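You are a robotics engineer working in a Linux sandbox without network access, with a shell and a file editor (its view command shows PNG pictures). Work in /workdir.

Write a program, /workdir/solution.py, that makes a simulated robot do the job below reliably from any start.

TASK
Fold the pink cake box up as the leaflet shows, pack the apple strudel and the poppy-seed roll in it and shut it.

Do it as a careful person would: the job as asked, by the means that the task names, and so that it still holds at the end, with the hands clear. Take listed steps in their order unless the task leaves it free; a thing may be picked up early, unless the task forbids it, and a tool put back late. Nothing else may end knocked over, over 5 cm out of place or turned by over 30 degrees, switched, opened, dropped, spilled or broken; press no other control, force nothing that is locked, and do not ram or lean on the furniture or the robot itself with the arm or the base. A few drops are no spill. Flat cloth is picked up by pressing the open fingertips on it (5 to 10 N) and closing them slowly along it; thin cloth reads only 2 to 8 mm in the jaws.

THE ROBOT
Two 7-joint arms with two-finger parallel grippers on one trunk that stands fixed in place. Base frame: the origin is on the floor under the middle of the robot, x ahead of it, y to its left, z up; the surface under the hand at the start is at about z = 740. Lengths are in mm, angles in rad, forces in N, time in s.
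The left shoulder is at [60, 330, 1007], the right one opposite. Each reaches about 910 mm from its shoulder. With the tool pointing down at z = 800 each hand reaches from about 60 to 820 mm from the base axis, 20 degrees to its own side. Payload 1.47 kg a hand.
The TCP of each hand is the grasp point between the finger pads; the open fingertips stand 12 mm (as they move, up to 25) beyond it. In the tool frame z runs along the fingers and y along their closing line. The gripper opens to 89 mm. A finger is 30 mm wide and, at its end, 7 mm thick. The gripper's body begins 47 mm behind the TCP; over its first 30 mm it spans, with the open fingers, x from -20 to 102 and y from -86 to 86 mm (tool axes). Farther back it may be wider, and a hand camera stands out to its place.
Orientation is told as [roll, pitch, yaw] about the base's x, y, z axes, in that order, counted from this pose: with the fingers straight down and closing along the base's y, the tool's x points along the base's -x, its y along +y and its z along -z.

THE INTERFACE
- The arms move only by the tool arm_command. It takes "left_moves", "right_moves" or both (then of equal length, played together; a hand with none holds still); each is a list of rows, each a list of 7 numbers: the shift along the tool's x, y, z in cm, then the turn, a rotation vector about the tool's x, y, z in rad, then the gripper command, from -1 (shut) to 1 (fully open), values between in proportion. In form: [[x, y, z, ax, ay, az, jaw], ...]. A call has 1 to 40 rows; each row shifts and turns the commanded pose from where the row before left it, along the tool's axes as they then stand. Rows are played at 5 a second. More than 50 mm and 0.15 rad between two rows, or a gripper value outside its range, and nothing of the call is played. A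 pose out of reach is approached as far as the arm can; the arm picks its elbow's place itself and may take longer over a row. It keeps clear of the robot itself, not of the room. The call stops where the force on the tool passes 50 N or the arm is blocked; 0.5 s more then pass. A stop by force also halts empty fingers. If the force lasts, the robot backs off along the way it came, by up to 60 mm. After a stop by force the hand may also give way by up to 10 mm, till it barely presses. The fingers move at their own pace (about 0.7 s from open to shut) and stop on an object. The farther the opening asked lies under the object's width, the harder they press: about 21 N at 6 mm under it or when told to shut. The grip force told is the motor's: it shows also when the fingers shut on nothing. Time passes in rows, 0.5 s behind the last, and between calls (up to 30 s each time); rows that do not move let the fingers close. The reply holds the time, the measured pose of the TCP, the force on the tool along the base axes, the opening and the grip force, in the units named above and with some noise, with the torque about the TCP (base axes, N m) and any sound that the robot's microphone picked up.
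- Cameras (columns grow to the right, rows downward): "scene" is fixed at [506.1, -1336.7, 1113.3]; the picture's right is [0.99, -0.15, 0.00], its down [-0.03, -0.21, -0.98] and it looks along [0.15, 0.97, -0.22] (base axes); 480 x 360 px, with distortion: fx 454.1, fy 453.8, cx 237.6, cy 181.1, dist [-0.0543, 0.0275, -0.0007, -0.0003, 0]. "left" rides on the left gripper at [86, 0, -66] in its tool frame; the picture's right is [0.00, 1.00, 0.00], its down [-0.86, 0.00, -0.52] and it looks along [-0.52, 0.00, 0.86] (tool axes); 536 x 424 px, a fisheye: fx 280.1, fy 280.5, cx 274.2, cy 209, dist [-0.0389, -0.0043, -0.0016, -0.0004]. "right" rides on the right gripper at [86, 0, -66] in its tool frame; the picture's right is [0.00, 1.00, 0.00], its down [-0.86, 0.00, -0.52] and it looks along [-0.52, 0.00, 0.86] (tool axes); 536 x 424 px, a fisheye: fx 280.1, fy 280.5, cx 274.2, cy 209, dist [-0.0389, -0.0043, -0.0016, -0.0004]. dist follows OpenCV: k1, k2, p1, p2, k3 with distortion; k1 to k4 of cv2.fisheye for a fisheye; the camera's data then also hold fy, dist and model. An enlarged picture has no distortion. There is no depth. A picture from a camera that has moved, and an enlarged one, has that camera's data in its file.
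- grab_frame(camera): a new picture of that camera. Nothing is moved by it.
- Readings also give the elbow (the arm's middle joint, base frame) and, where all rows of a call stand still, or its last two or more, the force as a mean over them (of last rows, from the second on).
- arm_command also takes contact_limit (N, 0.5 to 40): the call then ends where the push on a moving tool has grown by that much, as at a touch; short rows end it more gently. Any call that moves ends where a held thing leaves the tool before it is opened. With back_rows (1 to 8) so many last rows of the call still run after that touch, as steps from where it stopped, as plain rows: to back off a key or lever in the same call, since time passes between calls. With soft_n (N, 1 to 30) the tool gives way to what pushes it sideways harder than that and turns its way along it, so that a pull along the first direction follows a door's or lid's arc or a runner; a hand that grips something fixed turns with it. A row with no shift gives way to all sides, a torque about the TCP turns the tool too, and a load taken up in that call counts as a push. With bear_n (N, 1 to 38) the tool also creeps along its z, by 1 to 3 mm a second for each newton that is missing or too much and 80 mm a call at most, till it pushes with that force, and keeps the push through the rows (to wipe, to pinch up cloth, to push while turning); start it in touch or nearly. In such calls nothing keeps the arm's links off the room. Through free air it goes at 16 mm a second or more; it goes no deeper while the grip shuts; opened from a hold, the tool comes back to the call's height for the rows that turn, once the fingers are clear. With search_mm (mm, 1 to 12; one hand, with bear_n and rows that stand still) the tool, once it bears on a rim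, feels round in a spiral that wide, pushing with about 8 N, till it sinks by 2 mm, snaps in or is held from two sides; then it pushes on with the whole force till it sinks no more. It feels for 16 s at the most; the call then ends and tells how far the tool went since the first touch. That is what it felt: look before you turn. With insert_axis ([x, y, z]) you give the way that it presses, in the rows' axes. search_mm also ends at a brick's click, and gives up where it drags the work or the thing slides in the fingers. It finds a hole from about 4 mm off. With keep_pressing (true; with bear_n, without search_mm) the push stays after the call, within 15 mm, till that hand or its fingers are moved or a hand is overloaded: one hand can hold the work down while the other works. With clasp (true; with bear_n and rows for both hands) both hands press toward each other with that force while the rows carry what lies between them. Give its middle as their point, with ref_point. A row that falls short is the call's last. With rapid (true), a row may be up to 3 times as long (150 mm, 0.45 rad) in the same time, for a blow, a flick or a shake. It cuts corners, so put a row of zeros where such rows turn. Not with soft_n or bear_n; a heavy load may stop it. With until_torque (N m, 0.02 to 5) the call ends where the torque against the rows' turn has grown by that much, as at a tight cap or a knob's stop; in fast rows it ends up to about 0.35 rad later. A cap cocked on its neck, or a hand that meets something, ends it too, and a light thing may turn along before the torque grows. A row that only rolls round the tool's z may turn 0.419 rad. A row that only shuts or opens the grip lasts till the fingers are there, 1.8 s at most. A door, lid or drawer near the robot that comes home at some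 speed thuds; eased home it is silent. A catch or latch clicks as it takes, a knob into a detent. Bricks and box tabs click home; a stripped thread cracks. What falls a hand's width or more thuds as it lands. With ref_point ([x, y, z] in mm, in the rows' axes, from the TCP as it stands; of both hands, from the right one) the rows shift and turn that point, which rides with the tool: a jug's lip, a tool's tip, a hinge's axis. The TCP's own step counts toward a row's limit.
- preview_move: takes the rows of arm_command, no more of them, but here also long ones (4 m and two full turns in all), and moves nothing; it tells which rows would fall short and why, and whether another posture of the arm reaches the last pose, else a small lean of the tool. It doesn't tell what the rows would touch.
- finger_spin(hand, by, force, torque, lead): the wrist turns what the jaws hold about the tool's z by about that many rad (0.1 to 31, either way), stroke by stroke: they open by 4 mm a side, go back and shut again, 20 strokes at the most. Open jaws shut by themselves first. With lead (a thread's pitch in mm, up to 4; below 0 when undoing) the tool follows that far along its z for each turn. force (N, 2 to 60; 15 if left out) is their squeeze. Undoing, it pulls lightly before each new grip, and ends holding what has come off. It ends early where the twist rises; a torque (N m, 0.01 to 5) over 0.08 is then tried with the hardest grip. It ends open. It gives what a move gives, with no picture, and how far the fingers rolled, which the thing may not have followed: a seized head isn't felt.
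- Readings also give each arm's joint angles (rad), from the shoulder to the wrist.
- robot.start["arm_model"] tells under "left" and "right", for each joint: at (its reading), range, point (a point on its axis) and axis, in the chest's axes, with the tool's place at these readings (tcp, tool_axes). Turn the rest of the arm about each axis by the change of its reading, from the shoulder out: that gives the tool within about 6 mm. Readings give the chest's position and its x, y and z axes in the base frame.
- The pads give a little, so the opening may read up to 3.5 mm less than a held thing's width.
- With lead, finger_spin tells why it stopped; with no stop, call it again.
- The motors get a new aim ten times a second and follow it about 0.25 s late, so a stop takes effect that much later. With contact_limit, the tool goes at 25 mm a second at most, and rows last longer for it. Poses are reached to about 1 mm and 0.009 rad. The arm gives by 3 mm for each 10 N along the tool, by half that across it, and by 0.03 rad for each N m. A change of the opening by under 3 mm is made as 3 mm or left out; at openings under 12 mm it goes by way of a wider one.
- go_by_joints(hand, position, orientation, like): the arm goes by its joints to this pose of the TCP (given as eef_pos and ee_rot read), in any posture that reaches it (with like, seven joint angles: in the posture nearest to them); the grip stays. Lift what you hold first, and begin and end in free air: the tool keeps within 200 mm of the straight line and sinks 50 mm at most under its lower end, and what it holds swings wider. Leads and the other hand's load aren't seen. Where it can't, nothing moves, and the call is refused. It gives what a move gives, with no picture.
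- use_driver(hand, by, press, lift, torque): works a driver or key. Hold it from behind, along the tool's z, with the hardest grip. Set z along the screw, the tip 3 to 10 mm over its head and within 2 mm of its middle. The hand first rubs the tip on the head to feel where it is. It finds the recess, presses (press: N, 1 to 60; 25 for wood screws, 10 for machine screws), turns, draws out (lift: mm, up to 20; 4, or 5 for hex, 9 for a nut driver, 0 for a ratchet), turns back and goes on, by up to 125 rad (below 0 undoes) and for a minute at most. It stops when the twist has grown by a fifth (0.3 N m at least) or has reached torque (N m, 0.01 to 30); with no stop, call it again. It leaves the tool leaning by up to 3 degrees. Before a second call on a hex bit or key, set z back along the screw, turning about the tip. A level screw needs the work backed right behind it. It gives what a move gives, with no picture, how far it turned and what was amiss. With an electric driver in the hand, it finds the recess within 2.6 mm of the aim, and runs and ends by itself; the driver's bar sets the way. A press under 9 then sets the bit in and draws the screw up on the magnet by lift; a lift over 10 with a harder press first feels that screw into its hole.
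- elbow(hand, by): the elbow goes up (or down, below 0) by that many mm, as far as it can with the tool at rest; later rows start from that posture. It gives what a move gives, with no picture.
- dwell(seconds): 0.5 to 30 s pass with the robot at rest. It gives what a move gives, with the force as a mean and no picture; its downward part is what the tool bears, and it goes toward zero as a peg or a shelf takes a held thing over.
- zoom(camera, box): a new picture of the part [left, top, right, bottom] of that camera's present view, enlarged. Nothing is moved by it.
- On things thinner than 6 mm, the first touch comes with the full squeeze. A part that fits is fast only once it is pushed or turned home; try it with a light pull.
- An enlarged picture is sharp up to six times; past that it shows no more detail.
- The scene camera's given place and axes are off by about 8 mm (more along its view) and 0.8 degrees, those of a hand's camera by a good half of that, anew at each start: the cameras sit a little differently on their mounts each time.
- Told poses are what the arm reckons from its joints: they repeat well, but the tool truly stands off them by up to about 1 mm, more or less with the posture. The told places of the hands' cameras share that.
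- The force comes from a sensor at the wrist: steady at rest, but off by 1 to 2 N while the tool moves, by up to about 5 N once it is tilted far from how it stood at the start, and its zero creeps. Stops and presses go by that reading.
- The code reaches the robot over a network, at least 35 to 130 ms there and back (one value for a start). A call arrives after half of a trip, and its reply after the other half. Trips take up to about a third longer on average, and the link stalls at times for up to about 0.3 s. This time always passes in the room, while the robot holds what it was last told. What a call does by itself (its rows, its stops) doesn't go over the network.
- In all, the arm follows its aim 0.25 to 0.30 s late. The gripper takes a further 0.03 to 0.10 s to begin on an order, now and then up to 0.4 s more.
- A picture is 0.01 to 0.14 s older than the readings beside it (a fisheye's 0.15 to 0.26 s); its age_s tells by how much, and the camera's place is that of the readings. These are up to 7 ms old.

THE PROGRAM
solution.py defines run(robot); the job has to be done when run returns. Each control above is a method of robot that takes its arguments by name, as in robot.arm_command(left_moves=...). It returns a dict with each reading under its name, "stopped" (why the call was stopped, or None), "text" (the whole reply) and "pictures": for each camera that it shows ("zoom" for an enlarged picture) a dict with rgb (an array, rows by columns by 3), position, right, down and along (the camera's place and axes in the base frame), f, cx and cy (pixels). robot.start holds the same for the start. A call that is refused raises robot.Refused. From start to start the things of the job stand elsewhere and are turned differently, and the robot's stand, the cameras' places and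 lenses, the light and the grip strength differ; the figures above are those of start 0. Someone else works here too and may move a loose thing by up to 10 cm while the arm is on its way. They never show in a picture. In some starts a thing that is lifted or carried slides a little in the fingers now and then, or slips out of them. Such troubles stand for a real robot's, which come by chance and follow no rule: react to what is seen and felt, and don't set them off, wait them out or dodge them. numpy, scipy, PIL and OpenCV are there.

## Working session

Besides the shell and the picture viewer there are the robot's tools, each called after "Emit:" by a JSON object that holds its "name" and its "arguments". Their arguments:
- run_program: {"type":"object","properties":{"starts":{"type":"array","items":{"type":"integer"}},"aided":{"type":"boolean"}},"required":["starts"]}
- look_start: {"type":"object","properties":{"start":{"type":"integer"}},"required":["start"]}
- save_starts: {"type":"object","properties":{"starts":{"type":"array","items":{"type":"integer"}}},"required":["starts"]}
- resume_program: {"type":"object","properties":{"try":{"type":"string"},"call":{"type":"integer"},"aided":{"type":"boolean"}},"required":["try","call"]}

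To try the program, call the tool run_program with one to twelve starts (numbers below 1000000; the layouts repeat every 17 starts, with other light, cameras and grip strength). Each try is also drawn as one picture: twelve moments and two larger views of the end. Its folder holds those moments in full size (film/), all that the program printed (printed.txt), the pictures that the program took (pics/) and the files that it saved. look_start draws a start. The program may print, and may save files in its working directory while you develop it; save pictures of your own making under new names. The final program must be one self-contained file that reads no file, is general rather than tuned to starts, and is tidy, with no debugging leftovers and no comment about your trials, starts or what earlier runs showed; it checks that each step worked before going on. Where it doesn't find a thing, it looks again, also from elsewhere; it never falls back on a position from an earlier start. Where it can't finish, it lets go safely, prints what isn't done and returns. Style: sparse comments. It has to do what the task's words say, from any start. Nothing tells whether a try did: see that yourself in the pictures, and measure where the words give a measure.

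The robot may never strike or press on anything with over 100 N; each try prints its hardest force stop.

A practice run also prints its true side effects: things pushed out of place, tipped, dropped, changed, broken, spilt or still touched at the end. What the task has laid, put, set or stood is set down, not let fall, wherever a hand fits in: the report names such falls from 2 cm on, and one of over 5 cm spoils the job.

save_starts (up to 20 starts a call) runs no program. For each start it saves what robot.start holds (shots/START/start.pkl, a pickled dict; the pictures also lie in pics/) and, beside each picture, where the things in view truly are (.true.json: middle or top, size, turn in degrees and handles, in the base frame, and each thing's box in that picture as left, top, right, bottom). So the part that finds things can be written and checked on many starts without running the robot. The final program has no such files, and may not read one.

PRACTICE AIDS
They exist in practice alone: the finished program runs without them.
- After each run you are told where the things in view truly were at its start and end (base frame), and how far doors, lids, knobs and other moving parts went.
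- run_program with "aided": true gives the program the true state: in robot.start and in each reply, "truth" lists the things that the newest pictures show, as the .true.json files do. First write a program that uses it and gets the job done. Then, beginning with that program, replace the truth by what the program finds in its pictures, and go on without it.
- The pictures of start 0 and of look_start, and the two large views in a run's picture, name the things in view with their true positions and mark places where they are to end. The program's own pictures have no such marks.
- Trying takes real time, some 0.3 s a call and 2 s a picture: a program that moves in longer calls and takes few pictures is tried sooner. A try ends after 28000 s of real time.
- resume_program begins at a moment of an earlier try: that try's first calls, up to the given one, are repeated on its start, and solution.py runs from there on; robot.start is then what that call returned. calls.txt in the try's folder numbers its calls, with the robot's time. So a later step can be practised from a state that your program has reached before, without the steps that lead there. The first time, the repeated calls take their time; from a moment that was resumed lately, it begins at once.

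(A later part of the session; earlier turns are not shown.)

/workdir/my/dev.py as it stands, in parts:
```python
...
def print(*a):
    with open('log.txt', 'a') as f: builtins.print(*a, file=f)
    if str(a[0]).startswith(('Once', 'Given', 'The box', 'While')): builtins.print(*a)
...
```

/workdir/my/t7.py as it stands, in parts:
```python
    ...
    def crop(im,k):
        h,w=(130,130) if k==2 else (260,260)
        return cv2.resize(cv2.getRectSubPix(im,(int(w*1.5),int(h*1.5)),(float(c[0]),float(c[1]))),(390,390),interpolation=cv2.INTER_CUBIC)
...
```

Emit:
{"name": "run_program", "arguments": {"starts": [310,311,312,313,314,315,316,317]}}

```text
start 310: the program ran to its end; ended at 996 s after 506 calls; force stops 1, the hardest at 50 N; side effects: none; picture: runs/107_start310/film.png
truly, at the start (base frame, mm): pink cake box middle [573.0, -182.0, 741.0], turned 139.0 degrees; apple strudel middle [565.0, 192.0, 769.0], turned -145.0 degrees; pink cake box inside top [572.0, -183.0, 743.0], turned 139.0 degrees; poppy-seed roll middle [496.0, 143.0, 769.0], turned -145.0 degrees; pink cake box right back ear middle [407.0, -198.0, 741.0], turned to 0.0 degrees (shut 90.0, open 0.0); pink cake box right side middle [485.0, -107.0, 741.0], turned to 0.0 degrees (shut 90.0, open 0.0); pink cake box back wall middle [494.0, -274.0, 741.0], turned to -0.0 degrees (shut 90.0, open 0.0); pink cake box right lid wing middle [337.0, -294.0, 741.0], turned to 0.0 degrees (shut 90.0, open 0.0); cooling board middle [530.0, 167.0, 747.0], turned -145.0 degrees; pink cake box lid middle [419.0, -361.0, 741.0], turned to 0.0 degrees (shut 90.0, open 0.0); pink cake box right front ear middle [565.0, -14.0, 741.0], turned to -0.0 degrees (shut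 90.0, open 0.0); pink cake box front wall middle [652.0, -90.0, 741.0], turned to -0.0 degrees (shut 90.0, open 0.0); pink cake box left back ear middle [582.0, -348.0, 741.0], turned to 0.0 degrees (shut 90.0, open 0.0); pink cake box left side middle [661.0, -257.0, 741.0], turned to 0.0 degrees (shut 90.0, open 0.0); pink cake box wall top middle [670.0, -70.0, 741.0], turned to -0.0 degrees (shut 90.0, open 0.0); pink cake box left lid wing middle [497.0, -433.0, 741.0], turned to 0.0 degrees (shut 90.0, open 0.0)
truly, at the end (base frame, mm): pink cake box middle [540.0, -126.0, 741.0], turned 179.0 degrees; apple strudel middle [543.0, -92.0, 758.0], turned -91.0 degrees; pink cake box inside top [540.0, -128.0, 743.0], turned 179.0 degrees; poppy-seed roll middle [541.0, -167.0, 758.0], turned -91.0 degrees; cooling board middle [530.0, 167.0, 747.0], turned -145.0 degrees; pink cake box right back ear middle [474.0, -219.0, 765.0], turned to 89.4 degrees (shut 90.0, open 0.0); pink cake box back wall middle [539.0, -224.0, 766.0], turned to 87.4 degrees (shut 90.0, open 0.0)
truly, parts that move: pink cake box right back ear turns from 90 (shut) to 0 (open) degrees: 0 at the start, -68.4 to 165 on the way, 89.4 at the end; pink cake box right side turns from 90 (shut) to 0 (open) degrees: 0 at the start, 0 to 157.7 on the way, 90.1 at the end; pink cake box back wall turns from 90 (shut) to 0 (open) degrees: -0 at the start, -0.2 to 90.6 on the way, 87.4 at the end; pink cake box right lid wing turns from 90 (shut) to 0 (open) degrees: 0 at the start, 0 to 154.9 on the way, 90.1 at the end; pink cake box lid turns from 90 (shut) to 0 (open) degrees: 0 at the start, -1 to 93.3 on the way, 93.3 at the end; pink cake box right front ear turns from 90 (shut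) to 0 (open) degrees: -0 at the start, -68.4 to 162.1 on the way, 89.6 at the end; pink cake box front wall turns from 90 (shut) to 0 (open) degrees: -0 at the start, -0.1 to 90.7 on the way, 89.4 at the end; pink cake box left back ear turns from 90 (shut) to 0 (open) degrees: 0 at the start, -75.9 to 165.8 on the way, 89.4 at the end
Once more: stopped in row 10 (right hand): the force on the tool passed its limit at 50 N (the readings are from after the stop); the commanded pose is now the measured one
The box is folded, packed and shut.

start 311: the program ran to its end; ended at 1018 s after 558 calls; force stops 0; side effects: none; picture: runs/107_start311/film.png
truly, at the start (base frame, mm): pink cake box middle [564.0, -291.0, 741.0], turned -153.0 degrees; apple strudel middle [613.0, 208.0, 769.0], turned -17.0 degrees; pink cake box inside top [565.0, -292.0, 743.0], turned -153.0 degrees; poppy-seed roll middle [693.0, 184.0, 769.0], turned -17.0 degrees; pink cake box right front ear middle [406.0, -235.0, 741.0], turned to -0.0 degrees (shut 90.0, open 0.0); pink cake box wall top middle [497.0, -159.0, 741.0], turned to -0.0 degrees (shut 90.0, open 0.0); pink cake box front wall middle [509.0, -183.0, 741.0], turned to -0.0 degrees (shut 90.0, open 0.0); pink cake box inner wall middle [484.0, -135.0, 741.0], turned to 0.0 degrees (shut 90.0, open 0.0); folded green t-shirt middle [648.0, 820.0, 771.0], turned -89.0 degrees; pink cake box right side middle [461.0, -344.0, 741.0], turned to 0.0 degrees (shut 90.0, open 0.0); folded blue t-shirt middle [640.0, 811.0, 750.0], turned -91.0 degrees; pink cake box left front ear middle [611.0, -129.0, 741.0], turned to -0.0 degrees (shut 90.0, open 0.0); pink cake box right back ear middle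 [516.0, -451.0, 741.0], turned to 0.0 degrees (shut 90.0, open 0.0); pink cake box left side middle [667.0, -238.0, 741.0], turned to 0.0 degrees (shut 90.0, open 0.0); pink cake box back wall middle [619.0, -398.0, 741.0], turned to -0.0 degrees (shut 90.0, open 0.0)
truly, at the end (base frame, mm): pink cake box middle [513.0, -120.0, 741.0], turned -178.0 degrees; apple strudel middle [514.0, -163.0, 758.0], turned -88.0 degrees; pink cake box inside top [513.0, -122.0, 743.0], turned -178.0 degrees; poppy-seed roll middle [511.0, -88.0, 758.0], turned -88.0 degrees; cooling board middle [653.0, 196.0, 747.0], turned -17.0 degrees; pink cake box right back ear middle [452.0, -216.0, 765.0], turned to 89.4 degrees (shut 90.0, open 0.0); pink cake box back wall middle [517.0, -218.0, 766.0], turned to 87.4 degrees (shut 90.0, open 0.0)
truly, parts that move: pink cake box right front ear turns from 90 (shut) to 0 (open) degrees: -0 at the start, -68.3 to 169.2 on the way, 89.6 at the end; pink cake box wall top turns from 90 (shut) to 0 (open) degrees: -0 at the start, -0 to 97.8 on the way, 89.2 at the end; pink cake box front wall turns from 90 (shut) to 0 (open) degrees: -0 at the start, -0.1 to 90.7 on the way, 89.4 at the end; pink cake box inner wall turns from 90 (shut) to 0 (open) degrees: 0 at the start, 0 to 108.7 on the way, 90 at the end; pink cake box right side turns from 90 (shut) to 0 (open) degrees: 0 at the start, -0.3 to 157.7 on the way, 90.3 at the end; pink cake box left front ear turns from 90 (shut) to 0 (open) degrees: -0 at the start, -75.8 to 157.1 on the way, 89.6 at the end; pink cake box right back ear turns from 90 (shut) to 0 (open) degrees: 0 at the start, -68.2 to 165.2 on the way, 89.4 at the end; pink cake box left side turns from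 90 (shut) to 0 (open) degrees: 0 at the start, 0 to 160 on the way, 89.7 at the end
Once more: the pastry is not in the fingers
Once more: the pastry is not in the fingers
The box is folded, packed and shut.

start 312: the program ran to its end; ended at 911 s after 482 calls; force stops 0; side effects: none; picture: runs/107_start312/film.png
truly, at the start (base frame, mm): pink cake box middle [588.0, -74.0, 741.0], turned -169.0 degrees; apple strudel middle [830.0, 161.0, 769.0], turned -180.0 degrees; pink cake box inside top [589.0, -76.0, 743.0], turned -169.0 degrees; poppy-seed roll middle [746.0, 161.0, 769.0], turned -180.0 degrees; pink cake box right back ear middle [497.0, -214.0, 741.0], turned to 0.0 degrees (shut 90.0, open 0.0); pink cake box right side middle [475.0, -95.0, 741.0], turned to 0.0 degrees (shut 90.0, open 0.0); pink cake box right lid wing middle [528.0, -329.0, 741.0], turned to 0.0 degrees (shut 90.0, open 0.0); pink cake box back wall middle [611.0, -193.0, 741.0], turned to -0.0 degrees (shut 90.0, open 0.0); pink cake box lid middle [632.0, -306.0, 741.0], turned to 0.0 degrees (shut 90.0, open 0.0); pink cake box right front ear middle [452.0, 25.0, 741.0], turned to -0.0 degrees (shut 90.0, open 0.0); pink cake box left back ear middle [724.0, -171.0, 741.0], turned to 0.0 degrees (shut 90.0, open 0.0); pink cake box front wall middle [566.0, 45.0, 741.0], turned to -0.0 degrees (shut 90.0, open 0.0); pink cake box lid flap middle [652.0, -416.0, 741.0], turned to 0.0 degrees (shut 90.0, open 0.0); pink cake box left side middle [702.0, -53.0, 741.0], turned to 0.0 degrees (shut 90.0, open 0.0); pink cake box left lid wing middle [736.0, -290.0, 741.0], turned to 0.0 degrees (shut 90.0, open 0.0); pink cake box wall top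 middle [561.0, 71.0, 741.0], turned to -0.0 degrees (shut 90.0, open 0.0)
truly, at the end (base frame, mm): pink cake box middle [517.0, -124.0, 741.0], turned -179.0 degrees; apple strudel middle [515.0, -93.0, 758.0], turned -90.0 degrees; pink cake box inside top [517.0, -125.0, 743.0], turned -179.0 degrees; poppy-seed roll middle [516.0, -168.0, 758.0], turned -89.0 degrees; pink cake box right back ear middle [453.0, -218.0, 766.0], turned to 89.4 degrees (shut 90.0, open 0.0); pink cake box back wall middle [518.0, -221.0, 766.0], turned to 87.4 degrees (shut 90.0, open 0.0)
truly, parts that move: pink cake box right back ear turns from 90 (shut) to 0 (open) degrees: 0 at the start, -68.4 to 164.9 on the way, 89.4 at the end; pink cake box right side turns from 90 (shut) to 0 (open) degrees: 0 at the start, 0 to 157.7 on the way, 89.8 at the end; pink cake box right lid wing turns from 90 (shut) to 0 (open) degrees: 0 at the start, -0.1 to 158.7 on the way, 92.5 at the end; pink cake box back wall turns from 90 (shut) to 0 (open) degrees: -0 at the start, -0.1 to 90.6 on the way, 87.4 at the end; pink cake box lid turns from 90 (shut) to 0 (open) degrees: 0 at the start, -1 to 93.5 on the way, 93.5 at the end; pink cake box right front ear turns from 90 (shut) to 0 (open) degrees: -0 at the start, -68.5 to 165.3 on the way, 89.6 at the end; pink cake box left back ear turns from 90 (shut) to 0 (open) degrees: 0 at the start, -75.9 to 165.5 on the way, 89.4 at the end; pink cake box front wall turns from 90 (shut) to 0 (open) degrees: -0 at the start, -0.1 to 90.7 on the way, 89.4 at the end
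The box is folded, packed and shut.

start 313: the program ran to its end; ended at 878 s after 444 calls; force stops 0; side effects: none; picture: runs/107_start313/film.png
truly, at the start (base frame, mm): pink cake box middle [645.0, -90.0, 741.0], turned -171.0 degrees; apple strudel middle [701.0, 250.0, 769.0], turned -29.0 degrees; pink cake box inside top [645.0, -91.0, 743.0], turned -171.0 degrees; poppy-seed roll middle [774.0, 209.0, 769.0], turned -29.0 degrees; pink cake box right side middle [531.0, -107.0, 741.0], turned to 0.0 degrees (shut 90.0, open 0.0); pink cake box right back ear middle [549.0, -226.0, 741.0], turned to 0.0 degrees (shut 90.0, open 0.0); pink cake box right front ear middle [512.0, 14.0, 741.0], turned to -0.0 degrees (shut 90.0, open 0.0); pink cake box back wall middle [663.0, -209.0, 741.0], turned to -0.0 degrees (shut 90.0, open 0.0); pink cake box front wall middle [627.0, 30.0, 741.0], turned to -0.0 degrees (shut 90.0, open 0.0); pink cake box right lid wing middle [577.0, -343.0, 741.0], turned to 0.0 degrees (shut 90.0, open 0.0); pink cake box wall top middle [622.0, 57.0, 741.0], turned to -0.0 degrees (shut 90.0, open 0.0); pink cake box inner wall middle [618.0, 83.0, 741.0], turned to 0.0 degrees (shut 90.0, open 0.0); cooling board middle [738.0, 229.0, 747.0], turned -29.0 degrees; pink cake box lid middle [681.0, -323.0, 741.0], turned to 0.0 degrees (shut 90.0, open 0.0); pink cake box left side middle [759.0, -72.0, 741.0], turned to 0.0 degrees (shut 90.0, open 0.0); pink cake box left back ear middle [777.0, -191.0, 741.0], turned to 0.0 degrees (shut 90.0, open 0.0)
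truly, at the end (base frame, mm): pink cake box middle [564.0, -125.0, 741.0], turned -179.0 degrees; apple strudel middle [566.0, -171.0, 758.0], turned -89.0 degrees; pink cake box inside top [564.0, -127.0, 743.0], turned -179.0 degrees; poppy-seed roll middle [564.0, -95.0, 758.0], turned -89.0 degrees; pink cake box right back ear middle [501.0, -219.0, 765.0], turned to 89.4 degrees (shut 90.0, open 0.0); pink cake box back wall middle [565.0, -223.0, 766.0], turned to 87.4 degrees (shut 90.0, open 0.0)
truly, parts that move: pink cake box right side turns from 90 (shut) to 0 (open) degrees: 0 at the start, 0 to 158 on the way, 90 at the end; pink cake box right back ear turns from 90 (shut) to 0 (open) degrees: 0 at the start, -69.2 to 165.7 on the way, 89.4 at the end; pink cake box right front ear turns from 90 (shut) to 0 (open) degrees: -0 at the start, -69.2 to 163.2 on the way, 89.6 at the end; pink cake box back wall turns from 90 (shut) to 0 (open) degrees: -0 at the start, -0.1 to 90.6 on the way, 87.4 at the end; pink cake box front wall turns from 90 (shut) to 0 (open) degrees: -0 at the start, -0.1 to 90.6 on the way, 89.4 at the end; pink cake box right lid wing turns from 90 (shut) to 0 (open) degrees: 0 at the start, 0 to 160.9 on the way, 93.5 at the end; pink cake box wall top turns from 90 (shut) to 0 (open) degrees: -0 at the start, -0 to 97.8 on the way, 90.7 at the end; pink cake box inner wall turns from 90 (shut) to 0 (open) degrees: 0 at the start, 0 to 109.5 on the way, 88.4 at the end
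The box is folded, packed and shut.

start 314: the program ran to its end; ended at 998 s after 523 calls; force stops 0; side effects: none; picture: runs/107_start314/film.png
truly, at the start (base frame, mm): pink cake box middle [637.0, -379.0, 741.0], turned 139.0 degrees; apple strudel middle [598.0, 17.0, 769.0], turned 93.0 degrees; pink cake box inside top [636.0, -380.0, 743.0], turned 139.0 degrees; poppy-seed roll middle [594.0, 101.0, 769.0], turned 93.0 degrees; cooling board middle [596.0, 59.0, 747.0], turned 93.0 degrees; pink cake box right back ear middle [471.0, -394.0, 741.0], turned to 0.0 degrees (shut 90.0, open 0.0); pink cake box right lid wing middle [401.0, -491.0, 741.0], turned to 0.0 degrees (shut 90.0, open 0.0); pink cake box right side middle [550.0, -303.0, 741.0], turned to 0.0 degrees (shut 90.0, open 0.0); pink cake box right front ear middle [630.0, -210.0, 741.0], turned to -0.0 degrees (shut 90.0, open 0.0); pink cake box back wall middle [558.0, -470.0, 741.0], turned to -0.0 degrees (shut 90.0, open 0.0); pink cake box lid middle [483.0, -558.0, 741.0], turned to 0.0 degrees (shut 90.0, open 0.0)
truly, at the end (base frame, mm): pink cake box middle [514.0, -148.0, 741.0], turned 179.0 degrees; apple strudel middle [517.0, -116.0, 758.0], turned 89.0 degrees; pink cake box inside top [514.0, -149.0, 743.0], turned 179.0 degrees; poppy-seed roll middle [514.0, -192.0, 758.0], turned 89.0 degrees; pink cake box right back ear middle [449.0, -241.0, 766.0], turned to 89.4 degrees (shut 90.0, open 0.0); pink cake box back wall middle [513.0, -245.0, 766.0], turned to 87.5 degrees (shut 90.0, open 0.0); pink cake box left back ear middle [578.0, -242.0, 765.0], turned to 89.4 degrees (shut 90.0, open 0.0)
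truly, parts that move: pink cake box right back ear turns from 90 (shut) to 0 (open) degrees: 0 at the start, -69.1 to 161.8 on the way, 89.4 at the end; pink cake box right lid wing turns from 90 (shut) to 0 (open) degrees: 0 at the start, -0.2 to 159.8 on the way, 92.9 at the end; pink cake box right side turns from 90 (shut) to 0 (open) degrees: 0 at the start, -0.3 to 157.9 on the way, 89.5 at the end; pink cake box right front ear turns from 90 (shut) to 0 (open) degrees: -0 at the start, -69.1 to 164 on the way, 89.6 at the end; pink cake box back wall turns from 90 (shut) to 0 (open) degrees: -0 at the start, -0.1 to 90.6 on the way, 87.5 at the end; pink cake box lid turns from 90 (shut) to 0 (open) degrees: 0 at the start, -1.6 to 93.6 on the way, 93.6 at the end; pink cake box lid flap turns from 90 (shut) to 0 (open) degrees: 0 at the start, 0 to 133.3 on the way, 86.1 at the end; pink cake box left lid wing turns from 90 (shut) to 0 (open) degrees: 0 at the start, 0 to 159.5 on the way, 93 at the end
Once more: the pastry is not in the fingers
The box is folded, packed and shut.

start 315: the program ran to its end; ended at 863 s after 448 calls; force stops 0; side effects: none; picture: runs/107_start315/film.png
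truly, at the start (base frame, mm): pink cake box middle [621.0, -102.0, 741.0], turned -160.0 degrees; apple strudel middle [715.0, 288.0, 769.0], turned -125.0 degrees; pink cake box inside top [622.0, -104.0, 743.0], turned -160.0 degrees; poppy-seed roll middle [667.0, 219.0, 769.0], turned -125.0 degrees; pink cake box right side middle [512.0, -142.0, 741.0], turned to 0.0 degrees (shut 90.0, open 0.0); pink cake box right front ear middle [470.0, -27.0, 741.0], turned to -0.0 degrees (shut 90.0, open 0.0); pink cake box right back ear middle [554.0, -255.0, 741.0], turned to 0.0 degrees (shut 90.0, open 0.0); pink cake box front wall middle [579.0, 11.0, 741.0], turned to -0.0 degrees (shut 90.0, open 0.0); pink cake box wall top middle [570.0, 37.0, 741.0], turned to -0.0 degrees (shut 90.0, open 0.0); pink cake box inner wall middle [560.0, 62.0, 741.0], turned to 0.0 degrees (shut 90.0, open 0.0); pink cake box back wall middle [663.0, -215.0, 741.0], turned to -0.0 degrees (shut 90.0, open 0.0); pink cake box left side middle [729.0, -62.0, 741.0], turned to 0.0 degrees (shut 90.0, open 0.0); pink cake box left front ear middle [687.0, 53.0, 741.0], turned to -0.0 degrees (shut 90.0, open 0.0); pink cake box right lid wing middle [605.0, -363.0, 741.0], turned to 0.0 degrees (shut 90.0, open 0.0); pink cake box left back ear middle [771.0, -175.0, 741.0], turned to 0.0 degrees (shut 90.0, open 0.0); pink cake box lid middle [703.0, -324.0, 741.0], turned to 0.0 degrees (shut 90.0, open 0.0)
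truly, at the end (base frame, mm): pink cake box middle [563.0, -127.0, 741.0], turned -178.0 degrees; apple strudel middle [562.0, -96.0, 758.0], turned -88.0 degrees; pink cake box inside top [563.0, -128.0, 743.0], turned -178.0 degrees; poppy-seed roll middle [563.0, -172.0, 758.0], turned -88.0 degrees; cooling board middle [691.0, 254.0, 747.0], turned -125.0 degrees; pink cake box right back ear middle [502.0, -222.0, 765.0], turned to 89.4 degrees (shut 90.0, open 0.0); pink cake box back wall middle [566.0, -224.0, 766.0], turned to 87.4 degrees (shut 90.0, open 0.0)
truly, parts that move: pink cake box right side turns from 90 (shut) to 0 (open) degrees: 0 at the start, -1.5 to 158.2 on the way, 90 at the end; pink cake box right front ear turns from 90 (shut) to 0 (open) degrees: -0 at the start, -69.9 to 165.9 on the way, 89.6 at the end; pink cake box right back ear turns from 90 (shut) to 0 (open) degrees: 0 at the start, -69.8 to 164.3 on the way, 89.4 at the end; pink cake box front wall turns from 90 (shut) to 0 (open) degrees: -0 at the start, -0.1 to 90.8 on the way, 89.4 at the end; pink cake box wall top turns from 90 (shut) to 0 (open) degrees: -0 at the start, -0 to 97.9 on the way, 91.3 at the end; pink cake box inner wall turns from 90 (shut) to 0 (open) degrees: 0 at the start, 0 to 109.8 on the way, 87.9 at the end; pink cake box back wall turns from 90 (shut) to 0 (open) degrees: -0 at the start, -0.1 to 90.6 on the way, 87.4 at the end; pink cake box left side turns from 90 (shut) to 0 (open) degrees: 0 at the start, 0 to 160.1 on the way, 89.8 at the end
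The box is folded, packed and shut.

start 316: the program ran to its end; ended at 851 s after 445 calls; force stops 0; side effects: none; picture: runs/107_start316/film.png
truly, at the start (base frame, mm): pink cake box middle [547.0, -302.0, 741.0], turned 169.0 degrees; apple strudel middle [711.0, 74.0, 769.0], turned 178.0 degrees; pink cake box inside top [547.0, -304.0, 743.0], turned 169.0 degrees; poppy-seed roll middle [627.0, 77.0, 769.0], turned 178.0 degrees; folded green t-shirt middle [648.0, 670.0, 771.0], turned -89.0 degrees; folded blue t-shirt middle [640.0, 661.0, 750.0], turned -91.0 degrees; pink cake box right side middle [434.0, -281.0, 741.0], turned to 0.0 degrees (shut 90.0, open 0.0); pink cake box right front ear middle [456.0, -160.0, 741.0], turned to -0.0 degrees (shut 90.0, open 0.0); pink cake box right back ear middle [412.0, -399.0, 741.0], turned to 0.0 degrees (shut 90.0, open 0.0); pink cake box front wall middle [570.0, -183.0, 741.0], turned to -0.0 degrees (shut 90.0, open 0.0); pink cake box back wall middle [525.0, -421.0, 741.0], turned to -0.0 degrees (shut 90.0, open 0.0); pink cake box wall top middle [575.0, -156.0, 741.0], turned to -0.0 degrees (shut 90.0, open 0.0); pink cake box inner wall middle [580.0, -130.0, 741.0], turned to 0.0 degrees (shut 90.0, open 0.0); pink cake box right lid wing middle [399.0, -518.0, 741.0], turned to 0.0 degrees (shut 90.0, open 0.0); pink cake box left side middle [661.0, -323.0, 741.0], turned to 0.0 degrees (shut 90.0, open 0.0); pink cake box lid middle [504.0, -534.0, 741.0], turned to 0.0 degrees (shut 90.0, open 0.0)
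truly, at the end (base frame, mm): pink cake box middle [520.0, -156.0, 741.0], turned 180.0 degrees; apple strudel middle [521.0, -123.0, 758.0], turned -91.0 degrees; pink cake box inside top [520.0, -158.0, 743.0], turned 180.0 degrees; poppy-seed roll middle [520.0, -200.0, 758.0], turned -91.0 degrees; pink cake box right back ear middle [455.0, -249.0, 766.0], turned to 89.4 degrees (shut 90.0, open 0.0); pink cake box back wall middle [519.0, -254.0, 766.0], turned to 87.5 degrees (shut 90.0, open 0.0); pink cake box left back ear middle [584.0, -250.0, 766.0], turned to 89.4 degrees (shut 90.0, open 0.0)
truly, parts that move: pink cake box right side turns from 90 (shut) to 0 (open) degrees: 0 at the start, -0.1 to 157.6 on the way, 89.6 at the end; pink cake box right front ear turns from 90 (shut) to 0 (open) degrees: -0 at the start, -68.1 to 166.6 on the way, 89.6 at the end; pink cake box right back ear turns from 90 (shut) to 0 (open) degrees: 0 at the start, -68 to 163.8 on the way, 89.4 at the end; pink cake box front wall turns from 90 (shut) to 0 (open) degrees: -0 at the start, -0.1 to 90.8 on the way, 89.4 at the end; pink cake box back wall turns from 90 (shut) to 0 (open) degrees: -0 at the start, -0.1 to 90.6 on the way, 87.5 at the end; pink cake box wall top turns from 90 (shut) to 0 (open) degrees: -0 at the start, -0 to 97.9 on the way, 89.7 at the end; pink cake box inner wall turns from 90 (shut) to 0 (open) degrees: 0 at the start, 0 to 109.7 on the way, 89.4 at the end; pink cake box right lid wing turns from 90 (shut) to 0 (open) degrees: 0 at the start, -0.1 to 156.4 on the way, 90.6 at the end
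The box is folded, packed and shut.

start 317: the program ran to its end; ended at 912 s after 474 calls; force stops 0; side effects: none; picture: runs/107_start317/film.png
truly, at the start (base frame, mm): pink cake box middle [560.0, -107.0, 741.0], turned 157.0 degrees; apple strudel middle [594.0, 257.0, 769.0], turned 1.0 degrees; pink cake box inside top [560.0, -109.0, 743.0], turned 157.0 degrees; poppy-seed roll middle [678.0, 259.0, 769.0], turned 1.0 degrees; pink cake box right back ear middle [407.0, -174.0, 741.0], turned to 0.0 degrees (shut 90.0, open 0.0); pink cake box right side middle [454.0, -63.0, 741.0], turned to 0.0 degrees (shut 90.0, open 0.0); pink cake box back wall middle [514.0, -219.0, 741.0], turned to -0.0 degrees (shut 90.0, open 0.0); pink cake box right lid wing middle [370.0, -287.0, 741.0], turned to 0.0 degrees (shut 90.0, open 0.0); pink cake box lid middle [469.0, -325.0, 741.0], turned to 0.0 degrees (shut 90.0, open 0.0); pink cake box right front ear middle [501.0, 50.0, 741.0], turned to -0.0 degrees (shut 90.0, open 0.0); pink cake box front wall middle [607.0, 4.0, 741.0], turned to -0.0 degrees (shut 90.0, open 0.0); pink cake box left back ear middle [620.0, -263.0, 741.0], turned to 0.0 degrees (shut 90.0, open 0.0); pink cake box left side middle [667.0, -152.0, 741.0], turned to 0.0 degrees (shut 90.0, open 0.0); pink cake box wall top middle [618.0, 29.0, 741.0], turned to -0.0 degrees (shut 90.0, open 0.0); cooling board middle [636.0, 258.0, 747.0], turned 1.0 degrees; pink cake box inner wall middle [628.0, 54.0, 741.0], turned to 0.0 degrees (shut 90.0, open 0.0)
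truly, at the end (base frame, mm): pink cake box middle [542.0, -124.0, 741.0], turned 179.0 degrees; apple strudel middle [541.0, -165.0, 758.0], turned 89.0 degrees; pink cake box inside top [542.0, -126.0, 743.0], turned 179.0 degrees; poppy-seed roll middle [544.0, -90.0, 758.0], turned 89.0 degrees; cooling board middle [636.0, 258.0, 747.0], turned 1.0 degrees; pink cake box right back ear middle [477.0, -217.0, 766.0], turned to 89.4 degrees (shut 90.0, open 0.0); pink cake box back wall middle [541.0, -222.0, 766.0], turned to 87.4 degrees (shut 90.0, open 0.0)
truly, parts that move: pink cake box right back ear turns from 90 (shut) to 0 (open) degrees: 0 at the start, -68.6 to 163.5 on the way, 89.4 at the end; pink cake box right side turns from 90 (shut) to 0 (open) degrees: 0 at the start, 0 to 157.8 on the way, 89.8 at the end; pink cake box back wall turns from 90 (shut) to 0 (open) degrees: -0 at the start, -0.1 to 90.6 on the way, 87.4 at the end; pink cake box right lid wing turns from 90 (shut) to 0 (open) degrees: 0 at the start, 0 to 155.7 on the way, 90.3 at the end; pink cake box lid turns from 90 (shut) to 0 (open) degrees: 0 at the start, -1 to 93.3 on the way, 93.3 at the end; pink cake box right front ear turns from 90 (shut) to 0 (open) degrees: -0 at the start, -68.6 to 163.7 on the way, 89.6 at the end; pink cake box front wall turns from 90 (shut) to 0 (open) degrees: -0 at the start, -0.1 to 90.8 on the way, 89.4 at the end; pink cake box left back ear turns from 90 (shut) to 0 (open) degrees: 0 at the start, -76.1 to 167.6 on the way, 89.4 at the end
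The box is folded, packed and shut.
```

```bash
cd /workdir && cmp solution.py my/solution_v8.py && echo same && ls runs | tail -30 && ls runs/107_start311 && python3 -c "
from PIL import Image
im=Image.open('runs/107_start311/film.png'); print(im.size)"
```

```text
same
098_start215
098_start216
098_start217
098_start218
098_start219
098_start220
099_start216
100_start216
101_start211
102_start215
103_start215
104_start215
105_start215
106_start301
106_start302
106_start303
106_start304
106_start305
106_start306
106_start307
106_start308
106_start309
107_start310
107_start311
107_start312
107_start313
107_start314
107_start315
107_start316
107_start317
calls.txt
film
film.png
pics
printed.txt
solution.py
(1280, 1000)
```

```bash
cd /workdir && ls runs/107_start311/film && python3 -c "
from PIL import Image, ImageDraw
import glob
ds=sorted(glob.glob('runs/106_start3*')+glob.glob('runs/107_start3*'))
for k,part in enumerate([ds[:9],ds[9:]]):
    M=Image.new('RGB',(533*3,400*3))
    for i,d in enumerate(part):
        im=Image.open(d+'/film.png').convert('RGB').crop((53,600,586,1000))
        ImageDraw.Draw(im).text((5,385),d,fill=(255,255,0))
        M.paste(im,((i%3)*533,(i//3)*400))
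    M.save(f'my/ends_{k}.png')
"; for s in 310 311 314; do echo == $s; cat runs/107_start$s/printed.txt; done; grep -n -i "stop" runs/107_start310/calls.txt | head
```

```text
00_0s.png
01_38s.png
02_74s.png
03_110s.png
04_158s.png
05_225s.png
06_350s.png
07_482s.png
08_648s.png
09_758s.png
10_886s.png
11_1018s.png
== 310
Once more: stopped in row 10 (right hand): the force on the tool passed its limit at 50 N (the readings are from after the stop); the commanded pose is now the measured one
The box is folded, packed and shut.
== 311
Once more: the pastry is not in the fingers
Once more: the pastry is not in the fingers
The box is folded, packed and shut.
== 314
Once more: the pastry is not in the fingers
The box is folded, packed and shut.
```

View /workdir/my/ends_0.png

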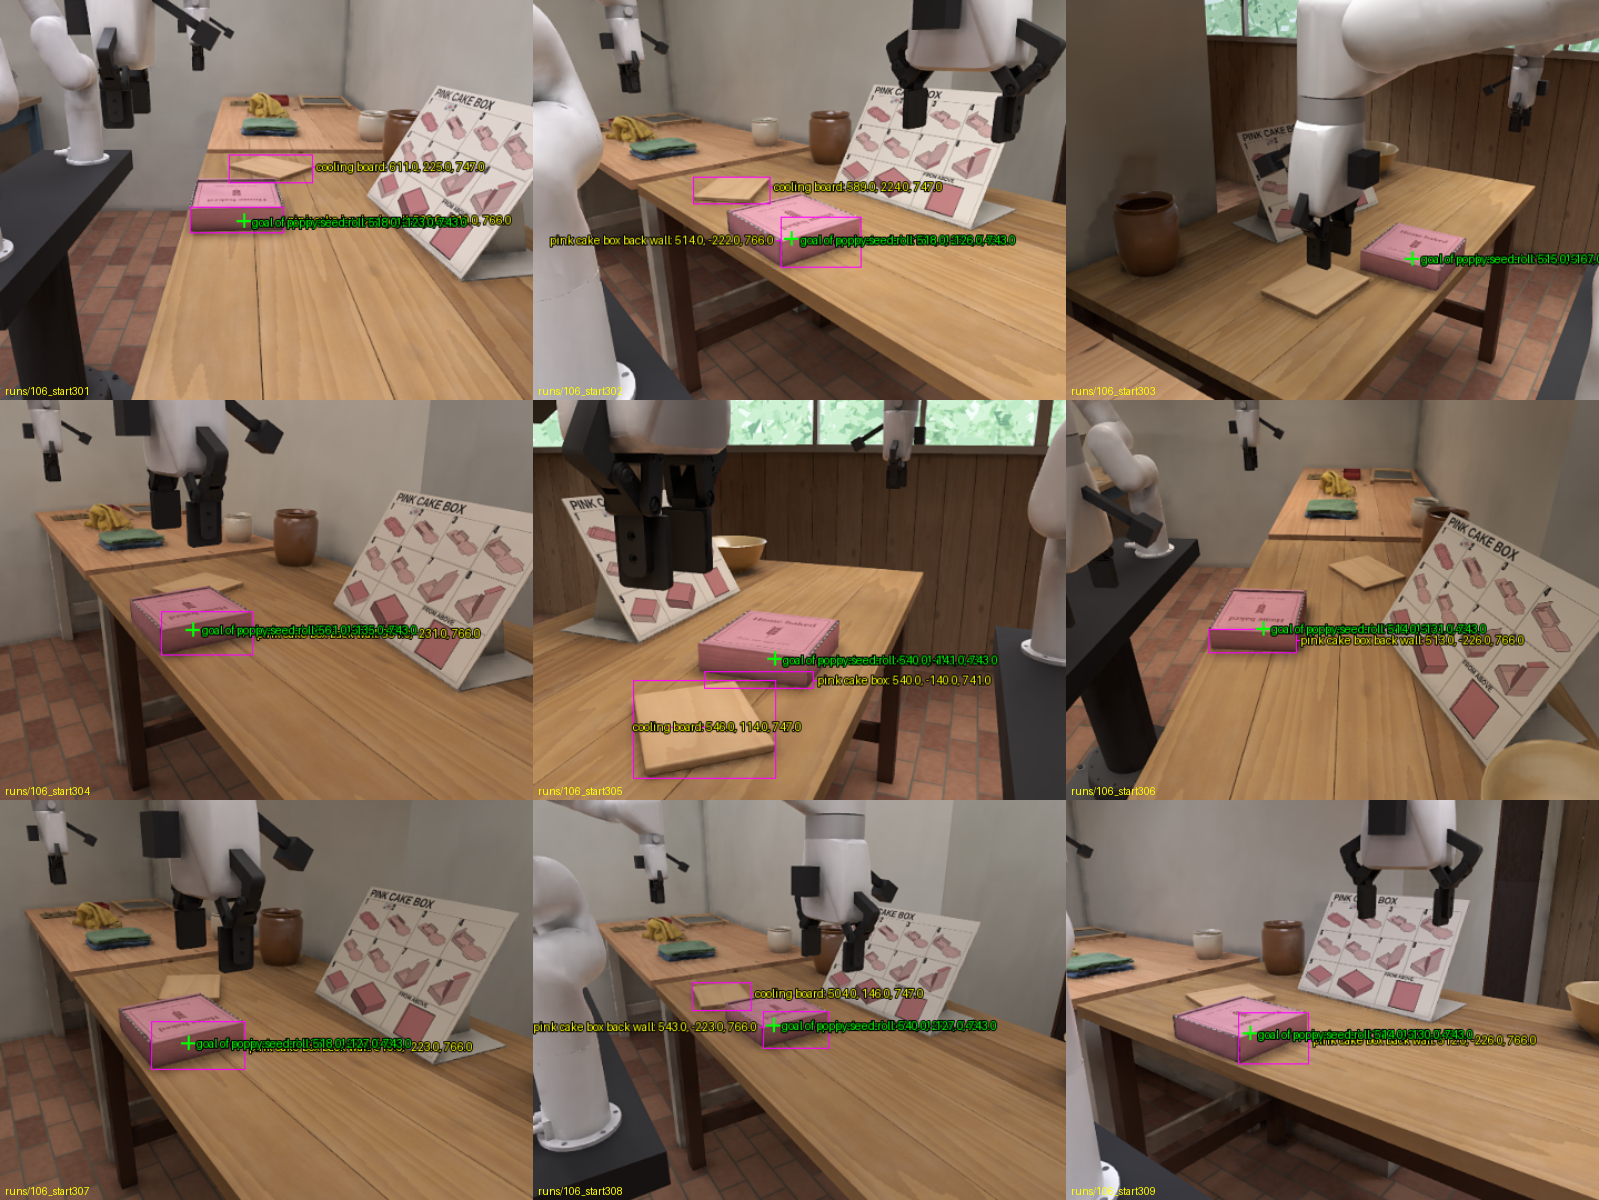

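View /workdir/my/ends_1.png

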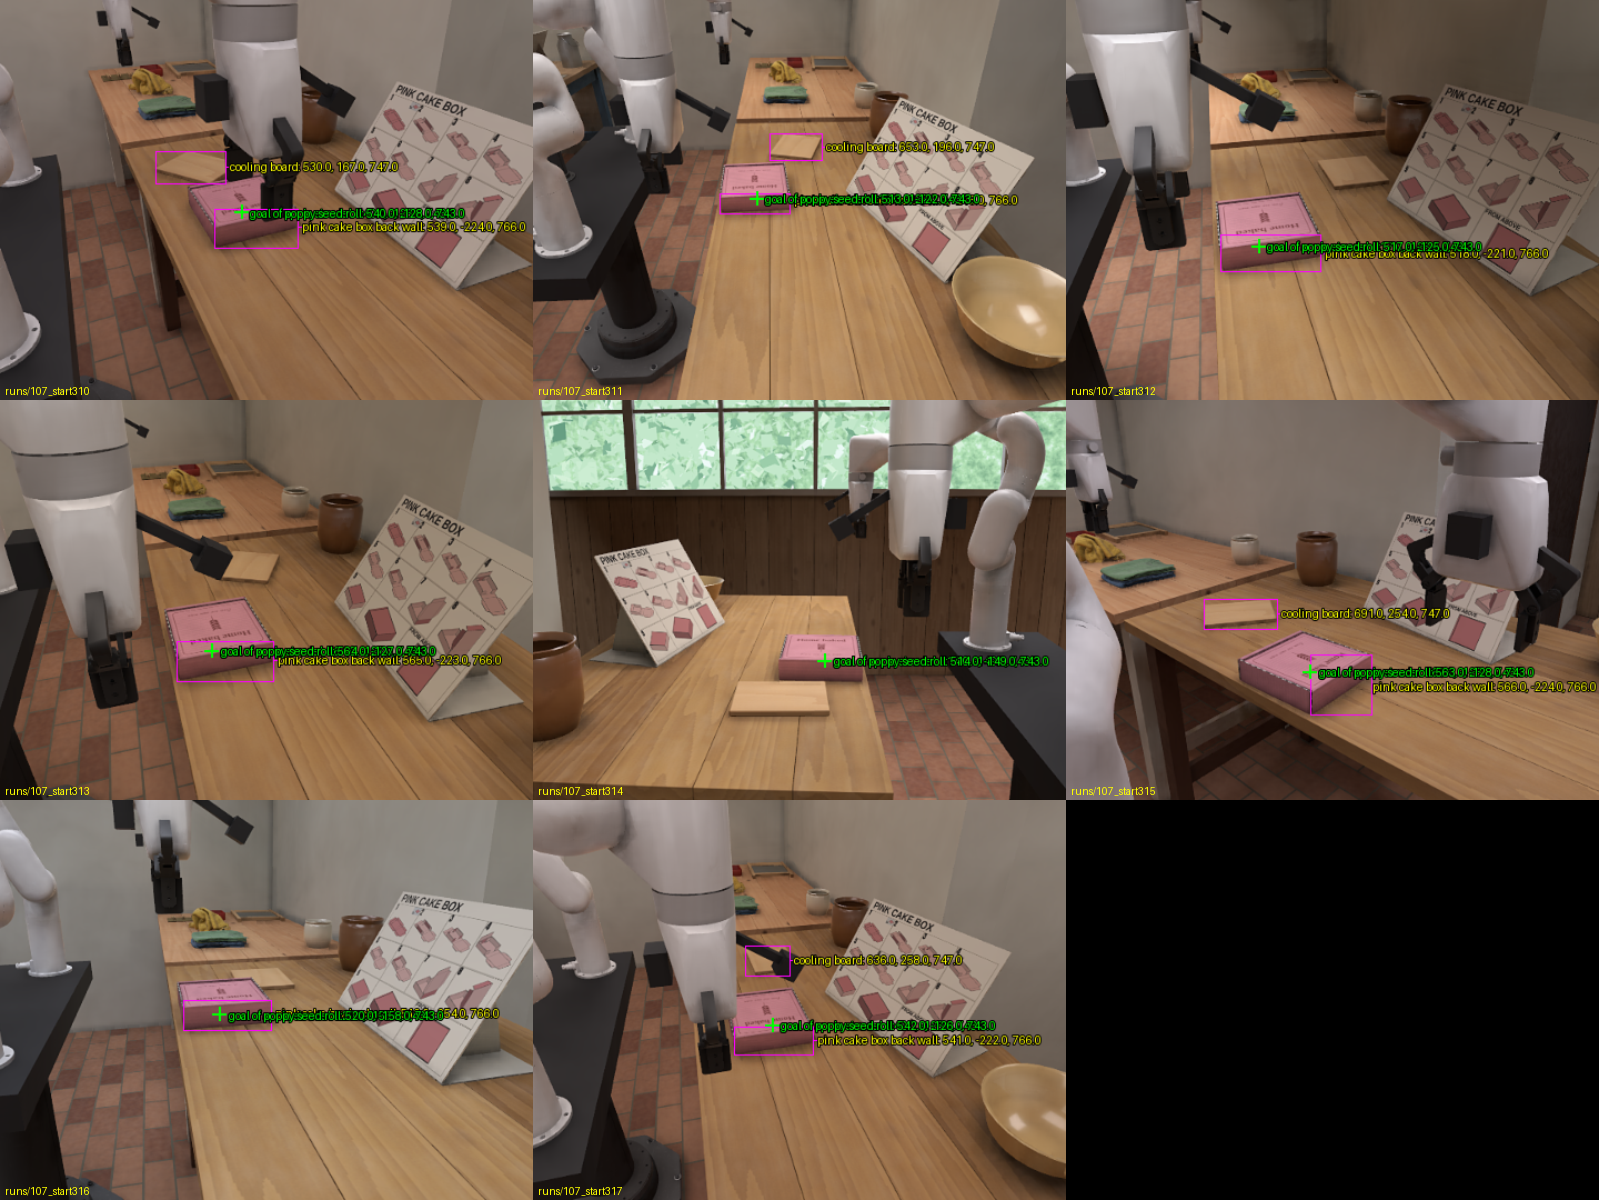

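```bash
cd /workdir && grep -n "not in the fingers" -B45 -A25 solution.py | sed -n 1,170p; head -c 600 runs/107_start311/calls.txt; wc -l runs/107_start31{0,1,4}/calls.txt; ls runs/107_start311/pics | grep png | tr '\n' ' '
```

```text
1092-        on_lid += (along - np.sqrt(FORK ** 2 - (on_flap - on_lid) @ (on_flap - on_lid) + along ** 2)) * lid
1093-        across = unit(on_lid - on_flap)
1094-        R = np.array([hinge, across, np.cross(hinge, across)]).T
1095-        return self.box.at(0, -96.5, 49.5) + 183 * lid + (on_lid + on_flap) / 2 - tip_length(FORK) * R[:, 2], R, FORK
1096-
1097-    def tuck_flap(self):
1098-        """The left hand takes the lid over and tucks the flap in, while the right one backs the box."""
1099-        ahead, bend = self.box.way(0, 1), min(50, self.box.angles['flap'] - 20)
1100-        self.shift('left', 45 * ahead + 70 * Z)
1101-        self.go('left', raised(self.fork(30, bend), 50))
1102-        self.go('left', *[self.fork(ajar, bend) for ajar in (30, 26, 22, 18)], step=10)
1103-        wall = partial(self.behind_lid, (-96.5, 1.5))
1104-        self.go('right', wall(95, 90, 15), wall(75, 70, 25), wall(70, 42, 25), wall(86, 40, 25), step=10)
1105-        self.go('left', *[self.fork(18, b) for b in np.linspace(bend, 110, 8)])
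1106-        self.go('left', *[self.fork(ajar, 110) for ajar in (16, 14, 12, 10.5, 9.5)])
1107-        self.go('left', *[self.fork(*pose) for pose in ((9.5, 95), (9, 80), (8.5, 65), (7.5, 50), (6, 35), (4, 20))])
1108-
1109-    def shut_lid(self, more):
1110-        if self.box.angles['lid'] < 78:
1111-            self.lower_lid()
1112-            self.tuck_flap()
1113-        else:
1114-            self.park('right')
1115-            self.travel('left', self.fork(40, 15))
1116-            self.go('left', self.fork(15, 15))
1117-        self.go('left', self.fork(0, 15), *[self.against('left', self.fork(-2, 15), (3 + more / 2) * Z)] * 2, step=6)
1118-        self.wait(20)
1119-        self.go('left', self.fork(4, 15), step=4)
1120-        self.shift('right', 15 * self.box.way(0, -1))
1121-
1122-
1123-class Packing(Folding):
1124-    """Carries the pastries low with the left hand, in a grip too light to dent them."""
1125-
1126-    def gripping(self):
1127-        forces = []
1128-        for _ in range(4):
1129-            self.wait(0.5)
1130-            forces.append(self.now['left_finger_force'])
1131-        return np.mean(forces) > 0.7 and abs(self.width('left') - GRIP) < 6
1132-
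1133-    def carry_on(self, hand):
1134-        """A soft thing in a light grip is at times told as lost while it is still there."""
1135-        super().carry_on(hand)
1136-        if hand == 'left' and self.aim[hand][2] == GRIP and not self.gripping():
1137:            raise Upset('the pastry is not in the fingers')
1138-
1139-    def tool_for(self, place, yaw, pitch):
1140-        """Tool axes for a grip across a pastry, pitched along it and rolled as far as the reach needs, and that roll."""
1141-        along, across = turn(Z, yaw).T[:2]
1142-        wrist = (place - self.arm['left'].shoulder) * vec(1, 1, 0) - 271 * sin(pitch) * along
1143-        inward = -across * np.sign(across @ wrist + 1e-9)
1144-        roll = next((a for a in range(25) if np.linalg.norm(wrist + 271 * sin(a) * inward) < 700), 25)
1145-        return leaning(leaning(upright(along), -along, pitch), inward, roll), roll
1146-
1147-    def touch_down(self, pose, leeway, ease, **options):
1148-        """Lowers the hand to the pose, or until it is borne a little above it; then it eases off."""
1149-        for allowed in (3, 3, leeway):
1150-            try:
1151-                return self.go('left', pose, **options)
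1152-            except Upset:
1153-                short = self.aim['left'][0][2] - pose[0][2]
1154-                self.shift('left', ease * Z)
1155-                if short < allowed:
1156-                    return
1157-        raise Upset('something is in the way of the fingers')
1158-
1159-    def pack(self, pastry, y):
1160-        box, slot = self.box, self.box.at(0, y, 0)
1161-        if pastry.way(1, 0) @ (pastry.origin - self.arm['left'].shoulder) < 0:
1162-            pastry.yaw += 180
1163-        pastry.yaw = (pastry.yaw + 180) % 360 - 180
1164-        leans = [(self.lean_needed('left', p, 695), along) for p, along in ((pastry.origin, pastry.way(1, 0)), (slot, box.way(1, 0)))]
1165-        pitch = max(-lean * way @ along for (way, lean), along in leans)
1166-        askew = self.tool_for(pastry.origin, pastry.yaw, pitch)[1]
1167-        reach = 12 - 15 * sin(pitch) - 33 * sin(askew) - tip_length(GRIP)
1168-
1169-        def hand(place, yaw, height=None, opening=GRIP):
1170-            """The pose in which the pastry lies at the place, or is carried over it at the height."""
1171-            R, roll = self.tool_for(place, yaw, pitch)
1172-            if height is not None:
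1173-                place = vec(*place[:2], COUNTER + height + 26 * sin(roll))
1174-            return place + 15 * Z + reach * R[:, 2], R, opening
1175-
1176-        def between(start, end):
1177-            return [hand(start[0] + s * (end[0] - start[0]), start[1] + s * (end[1] - start[1]), CARRIED) for s in np.linspace(0, 1, 7)]
1178-
1179-        def set_down(place, yaw):
1180-            self.go('left', raised(hand(place, yaw), 22), step=8, contact_limit=2.5)
1181-            self.touch_down(hand(place, yaw), 20, 1.5, step=2, contact_limit=2)
1182-            pastry.origin, pastry.yaw = place, yaw
1183-
1184-        self.travel('left', hand(pastry.origin, pastry.yaw, 150, 68))
1185-        self.go('left', hand(pastry.origin, pastry.yaw, 100, 68))
1186-        view = self.look('left')
1187-        centre(pastry, view)
1188-        self.confirm(pastry, view, 2.5)
1189-        home = pastry.origin, pastry.yaw
1190-        self.go('left', hand(*home, 70, 68))
1191-        self.touch_down(hand(*home, opening=68), 15, 8, contact_limit=3)
1192-        try:
1193-            self.go('left', (*self.aim['left'][:2], GRIP))
1194-            if not self.gripping():
1195:                raise Upset(f'the {pastry.name} is not in the fingers')
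1196-            if askew > 9:
1197-                # Fingers that lean sideways cannot lift it, but they can draw it nearer.
1198-                across = pastry.way(0, 1)
1199-                nearer = across * np.sign(across @ (self.arm['left'].shoulder - pastry.origin)) * min(271 * (sin(askew) - sin(3)), 80)
1200-                self.shift('left', nearer, step=6)
1201-                pastry.origin = pastry.origin + nearer
1202-                return
1203-            self.go('left', raised(self.aim['left'], 12), hand(*home, CARRIED), step=12)
1204-            self.go('left', *between(home, (slot, box.yaw)), step=25)
1205-            pastry.origin, pastry.yaw = box.at(0, y, CARRIED), box.yaw
1206-            view = self.look('left')
1207-            shifts, pink = lengthwise(view, pastry, view.pink, 1)
1208-            ahead = shifts[np.argmax(pink > 0.65)] - 3
1209-            if abs(ahead) > 24:
1210-                raise Upset(f'the {pastry.name} is not seen between the fingers and over the box')
1211-            ahead -= np.clip(ahead, -2, 2)
1212-            pastry.origin = pastry.at(ahead, 0, 0)
1213-            view.known = view.known * (1 - cv2.dilate(view.draw(pastry), np.ones((15, 15))))
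1214-            self.confirm(box, view)
1215-            self.go('left', hand(box.at(-ahead, y, 0), box.yaw, CARRIED))
1216-            set_down(box.at(-ahead, y, CARD), box.yaw)
1217-        except Upset:
1218-            p, R, _ = self.aim['left']
1219-            if self.gripping():
1220-                self.go('left', *between((p, np.degrees(np.arctan2(R[1, 0], R[0, 0]))), home), step=25)
1 2.9 s go_by_joints
2 6.2 s go_by_joints
3 7.2 s dwell
4 7.3 s grab_frame
5 9.8 s go_by_joints
6 12.3 s go_by_joints
7 13.3 s dwell
8 13.4 s grab_frame
9 17.4 s go_by_joints
10 18.4 s dwell
11 18.5 s grab_frame
12 21.0 s go_by_joints
13 22.1 s dwell
14 22.1 s grab_frame
15 26.0 s go_by_joints
16 27.0 s dwell
17 27.1 s grab_frame
18 32.1 s go_by_joints
19 33.7 s arm_command
20 34.9 s arm_command
21 37.8 s arm_command
22 40.4 s arm_command
23 42.0 s arm_command
24 45.0 s go_by_joints
25 46.6 s arm_command
26 47.6 s dwell
27 47.7 s grab_frame
28 50.1 s go_by_joints
29 51.6 s arm_command
30 52.8   506 runs/107_start310/calls.txt
  558 runs/107_start311/calls.txt
  523 runs/107_start314/calls.txt
 1587 total
000_left.png 000_right.png 000_scene.png 005_left.png 010_right.png 014_right.png 017_right.png 021_right.png 034_right.png 047_right.png 060_right.png 073_right.png 086_right.png 098_right.png 103_left.png 106_left.png 110_left.png 115_right.png 125_right.png 141_right.png 144_right.png 153_right.png 167_right.png 170_right.png 180_right.png 194_right.png 204_left.png 219_right.png 230_left.png 255_right.png 258_right.png 269_right.png 280_right.png 290_right.png 301_left.png 314_right.png 317_right.png 327_left.png 342_right.png 345_right.png 356_right.png 372_right.png 375_right.png 385_right.png 401_right.png 404_right.png 407_right.png 410_right.png 413_right.png 418_left.png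 424_left.png 435_left.png 446_right.png 452_left.png 456_right.png 460_left.png 465_left.png 492_right.png 497_left.png 500_left.png 505_left.png 531_right.png 536_left.png 541_left.png 553_left.png 565_right.png 570_left.png 574_right.png 583_left.png 607_right.png 610_right.png 613_right.png 
```

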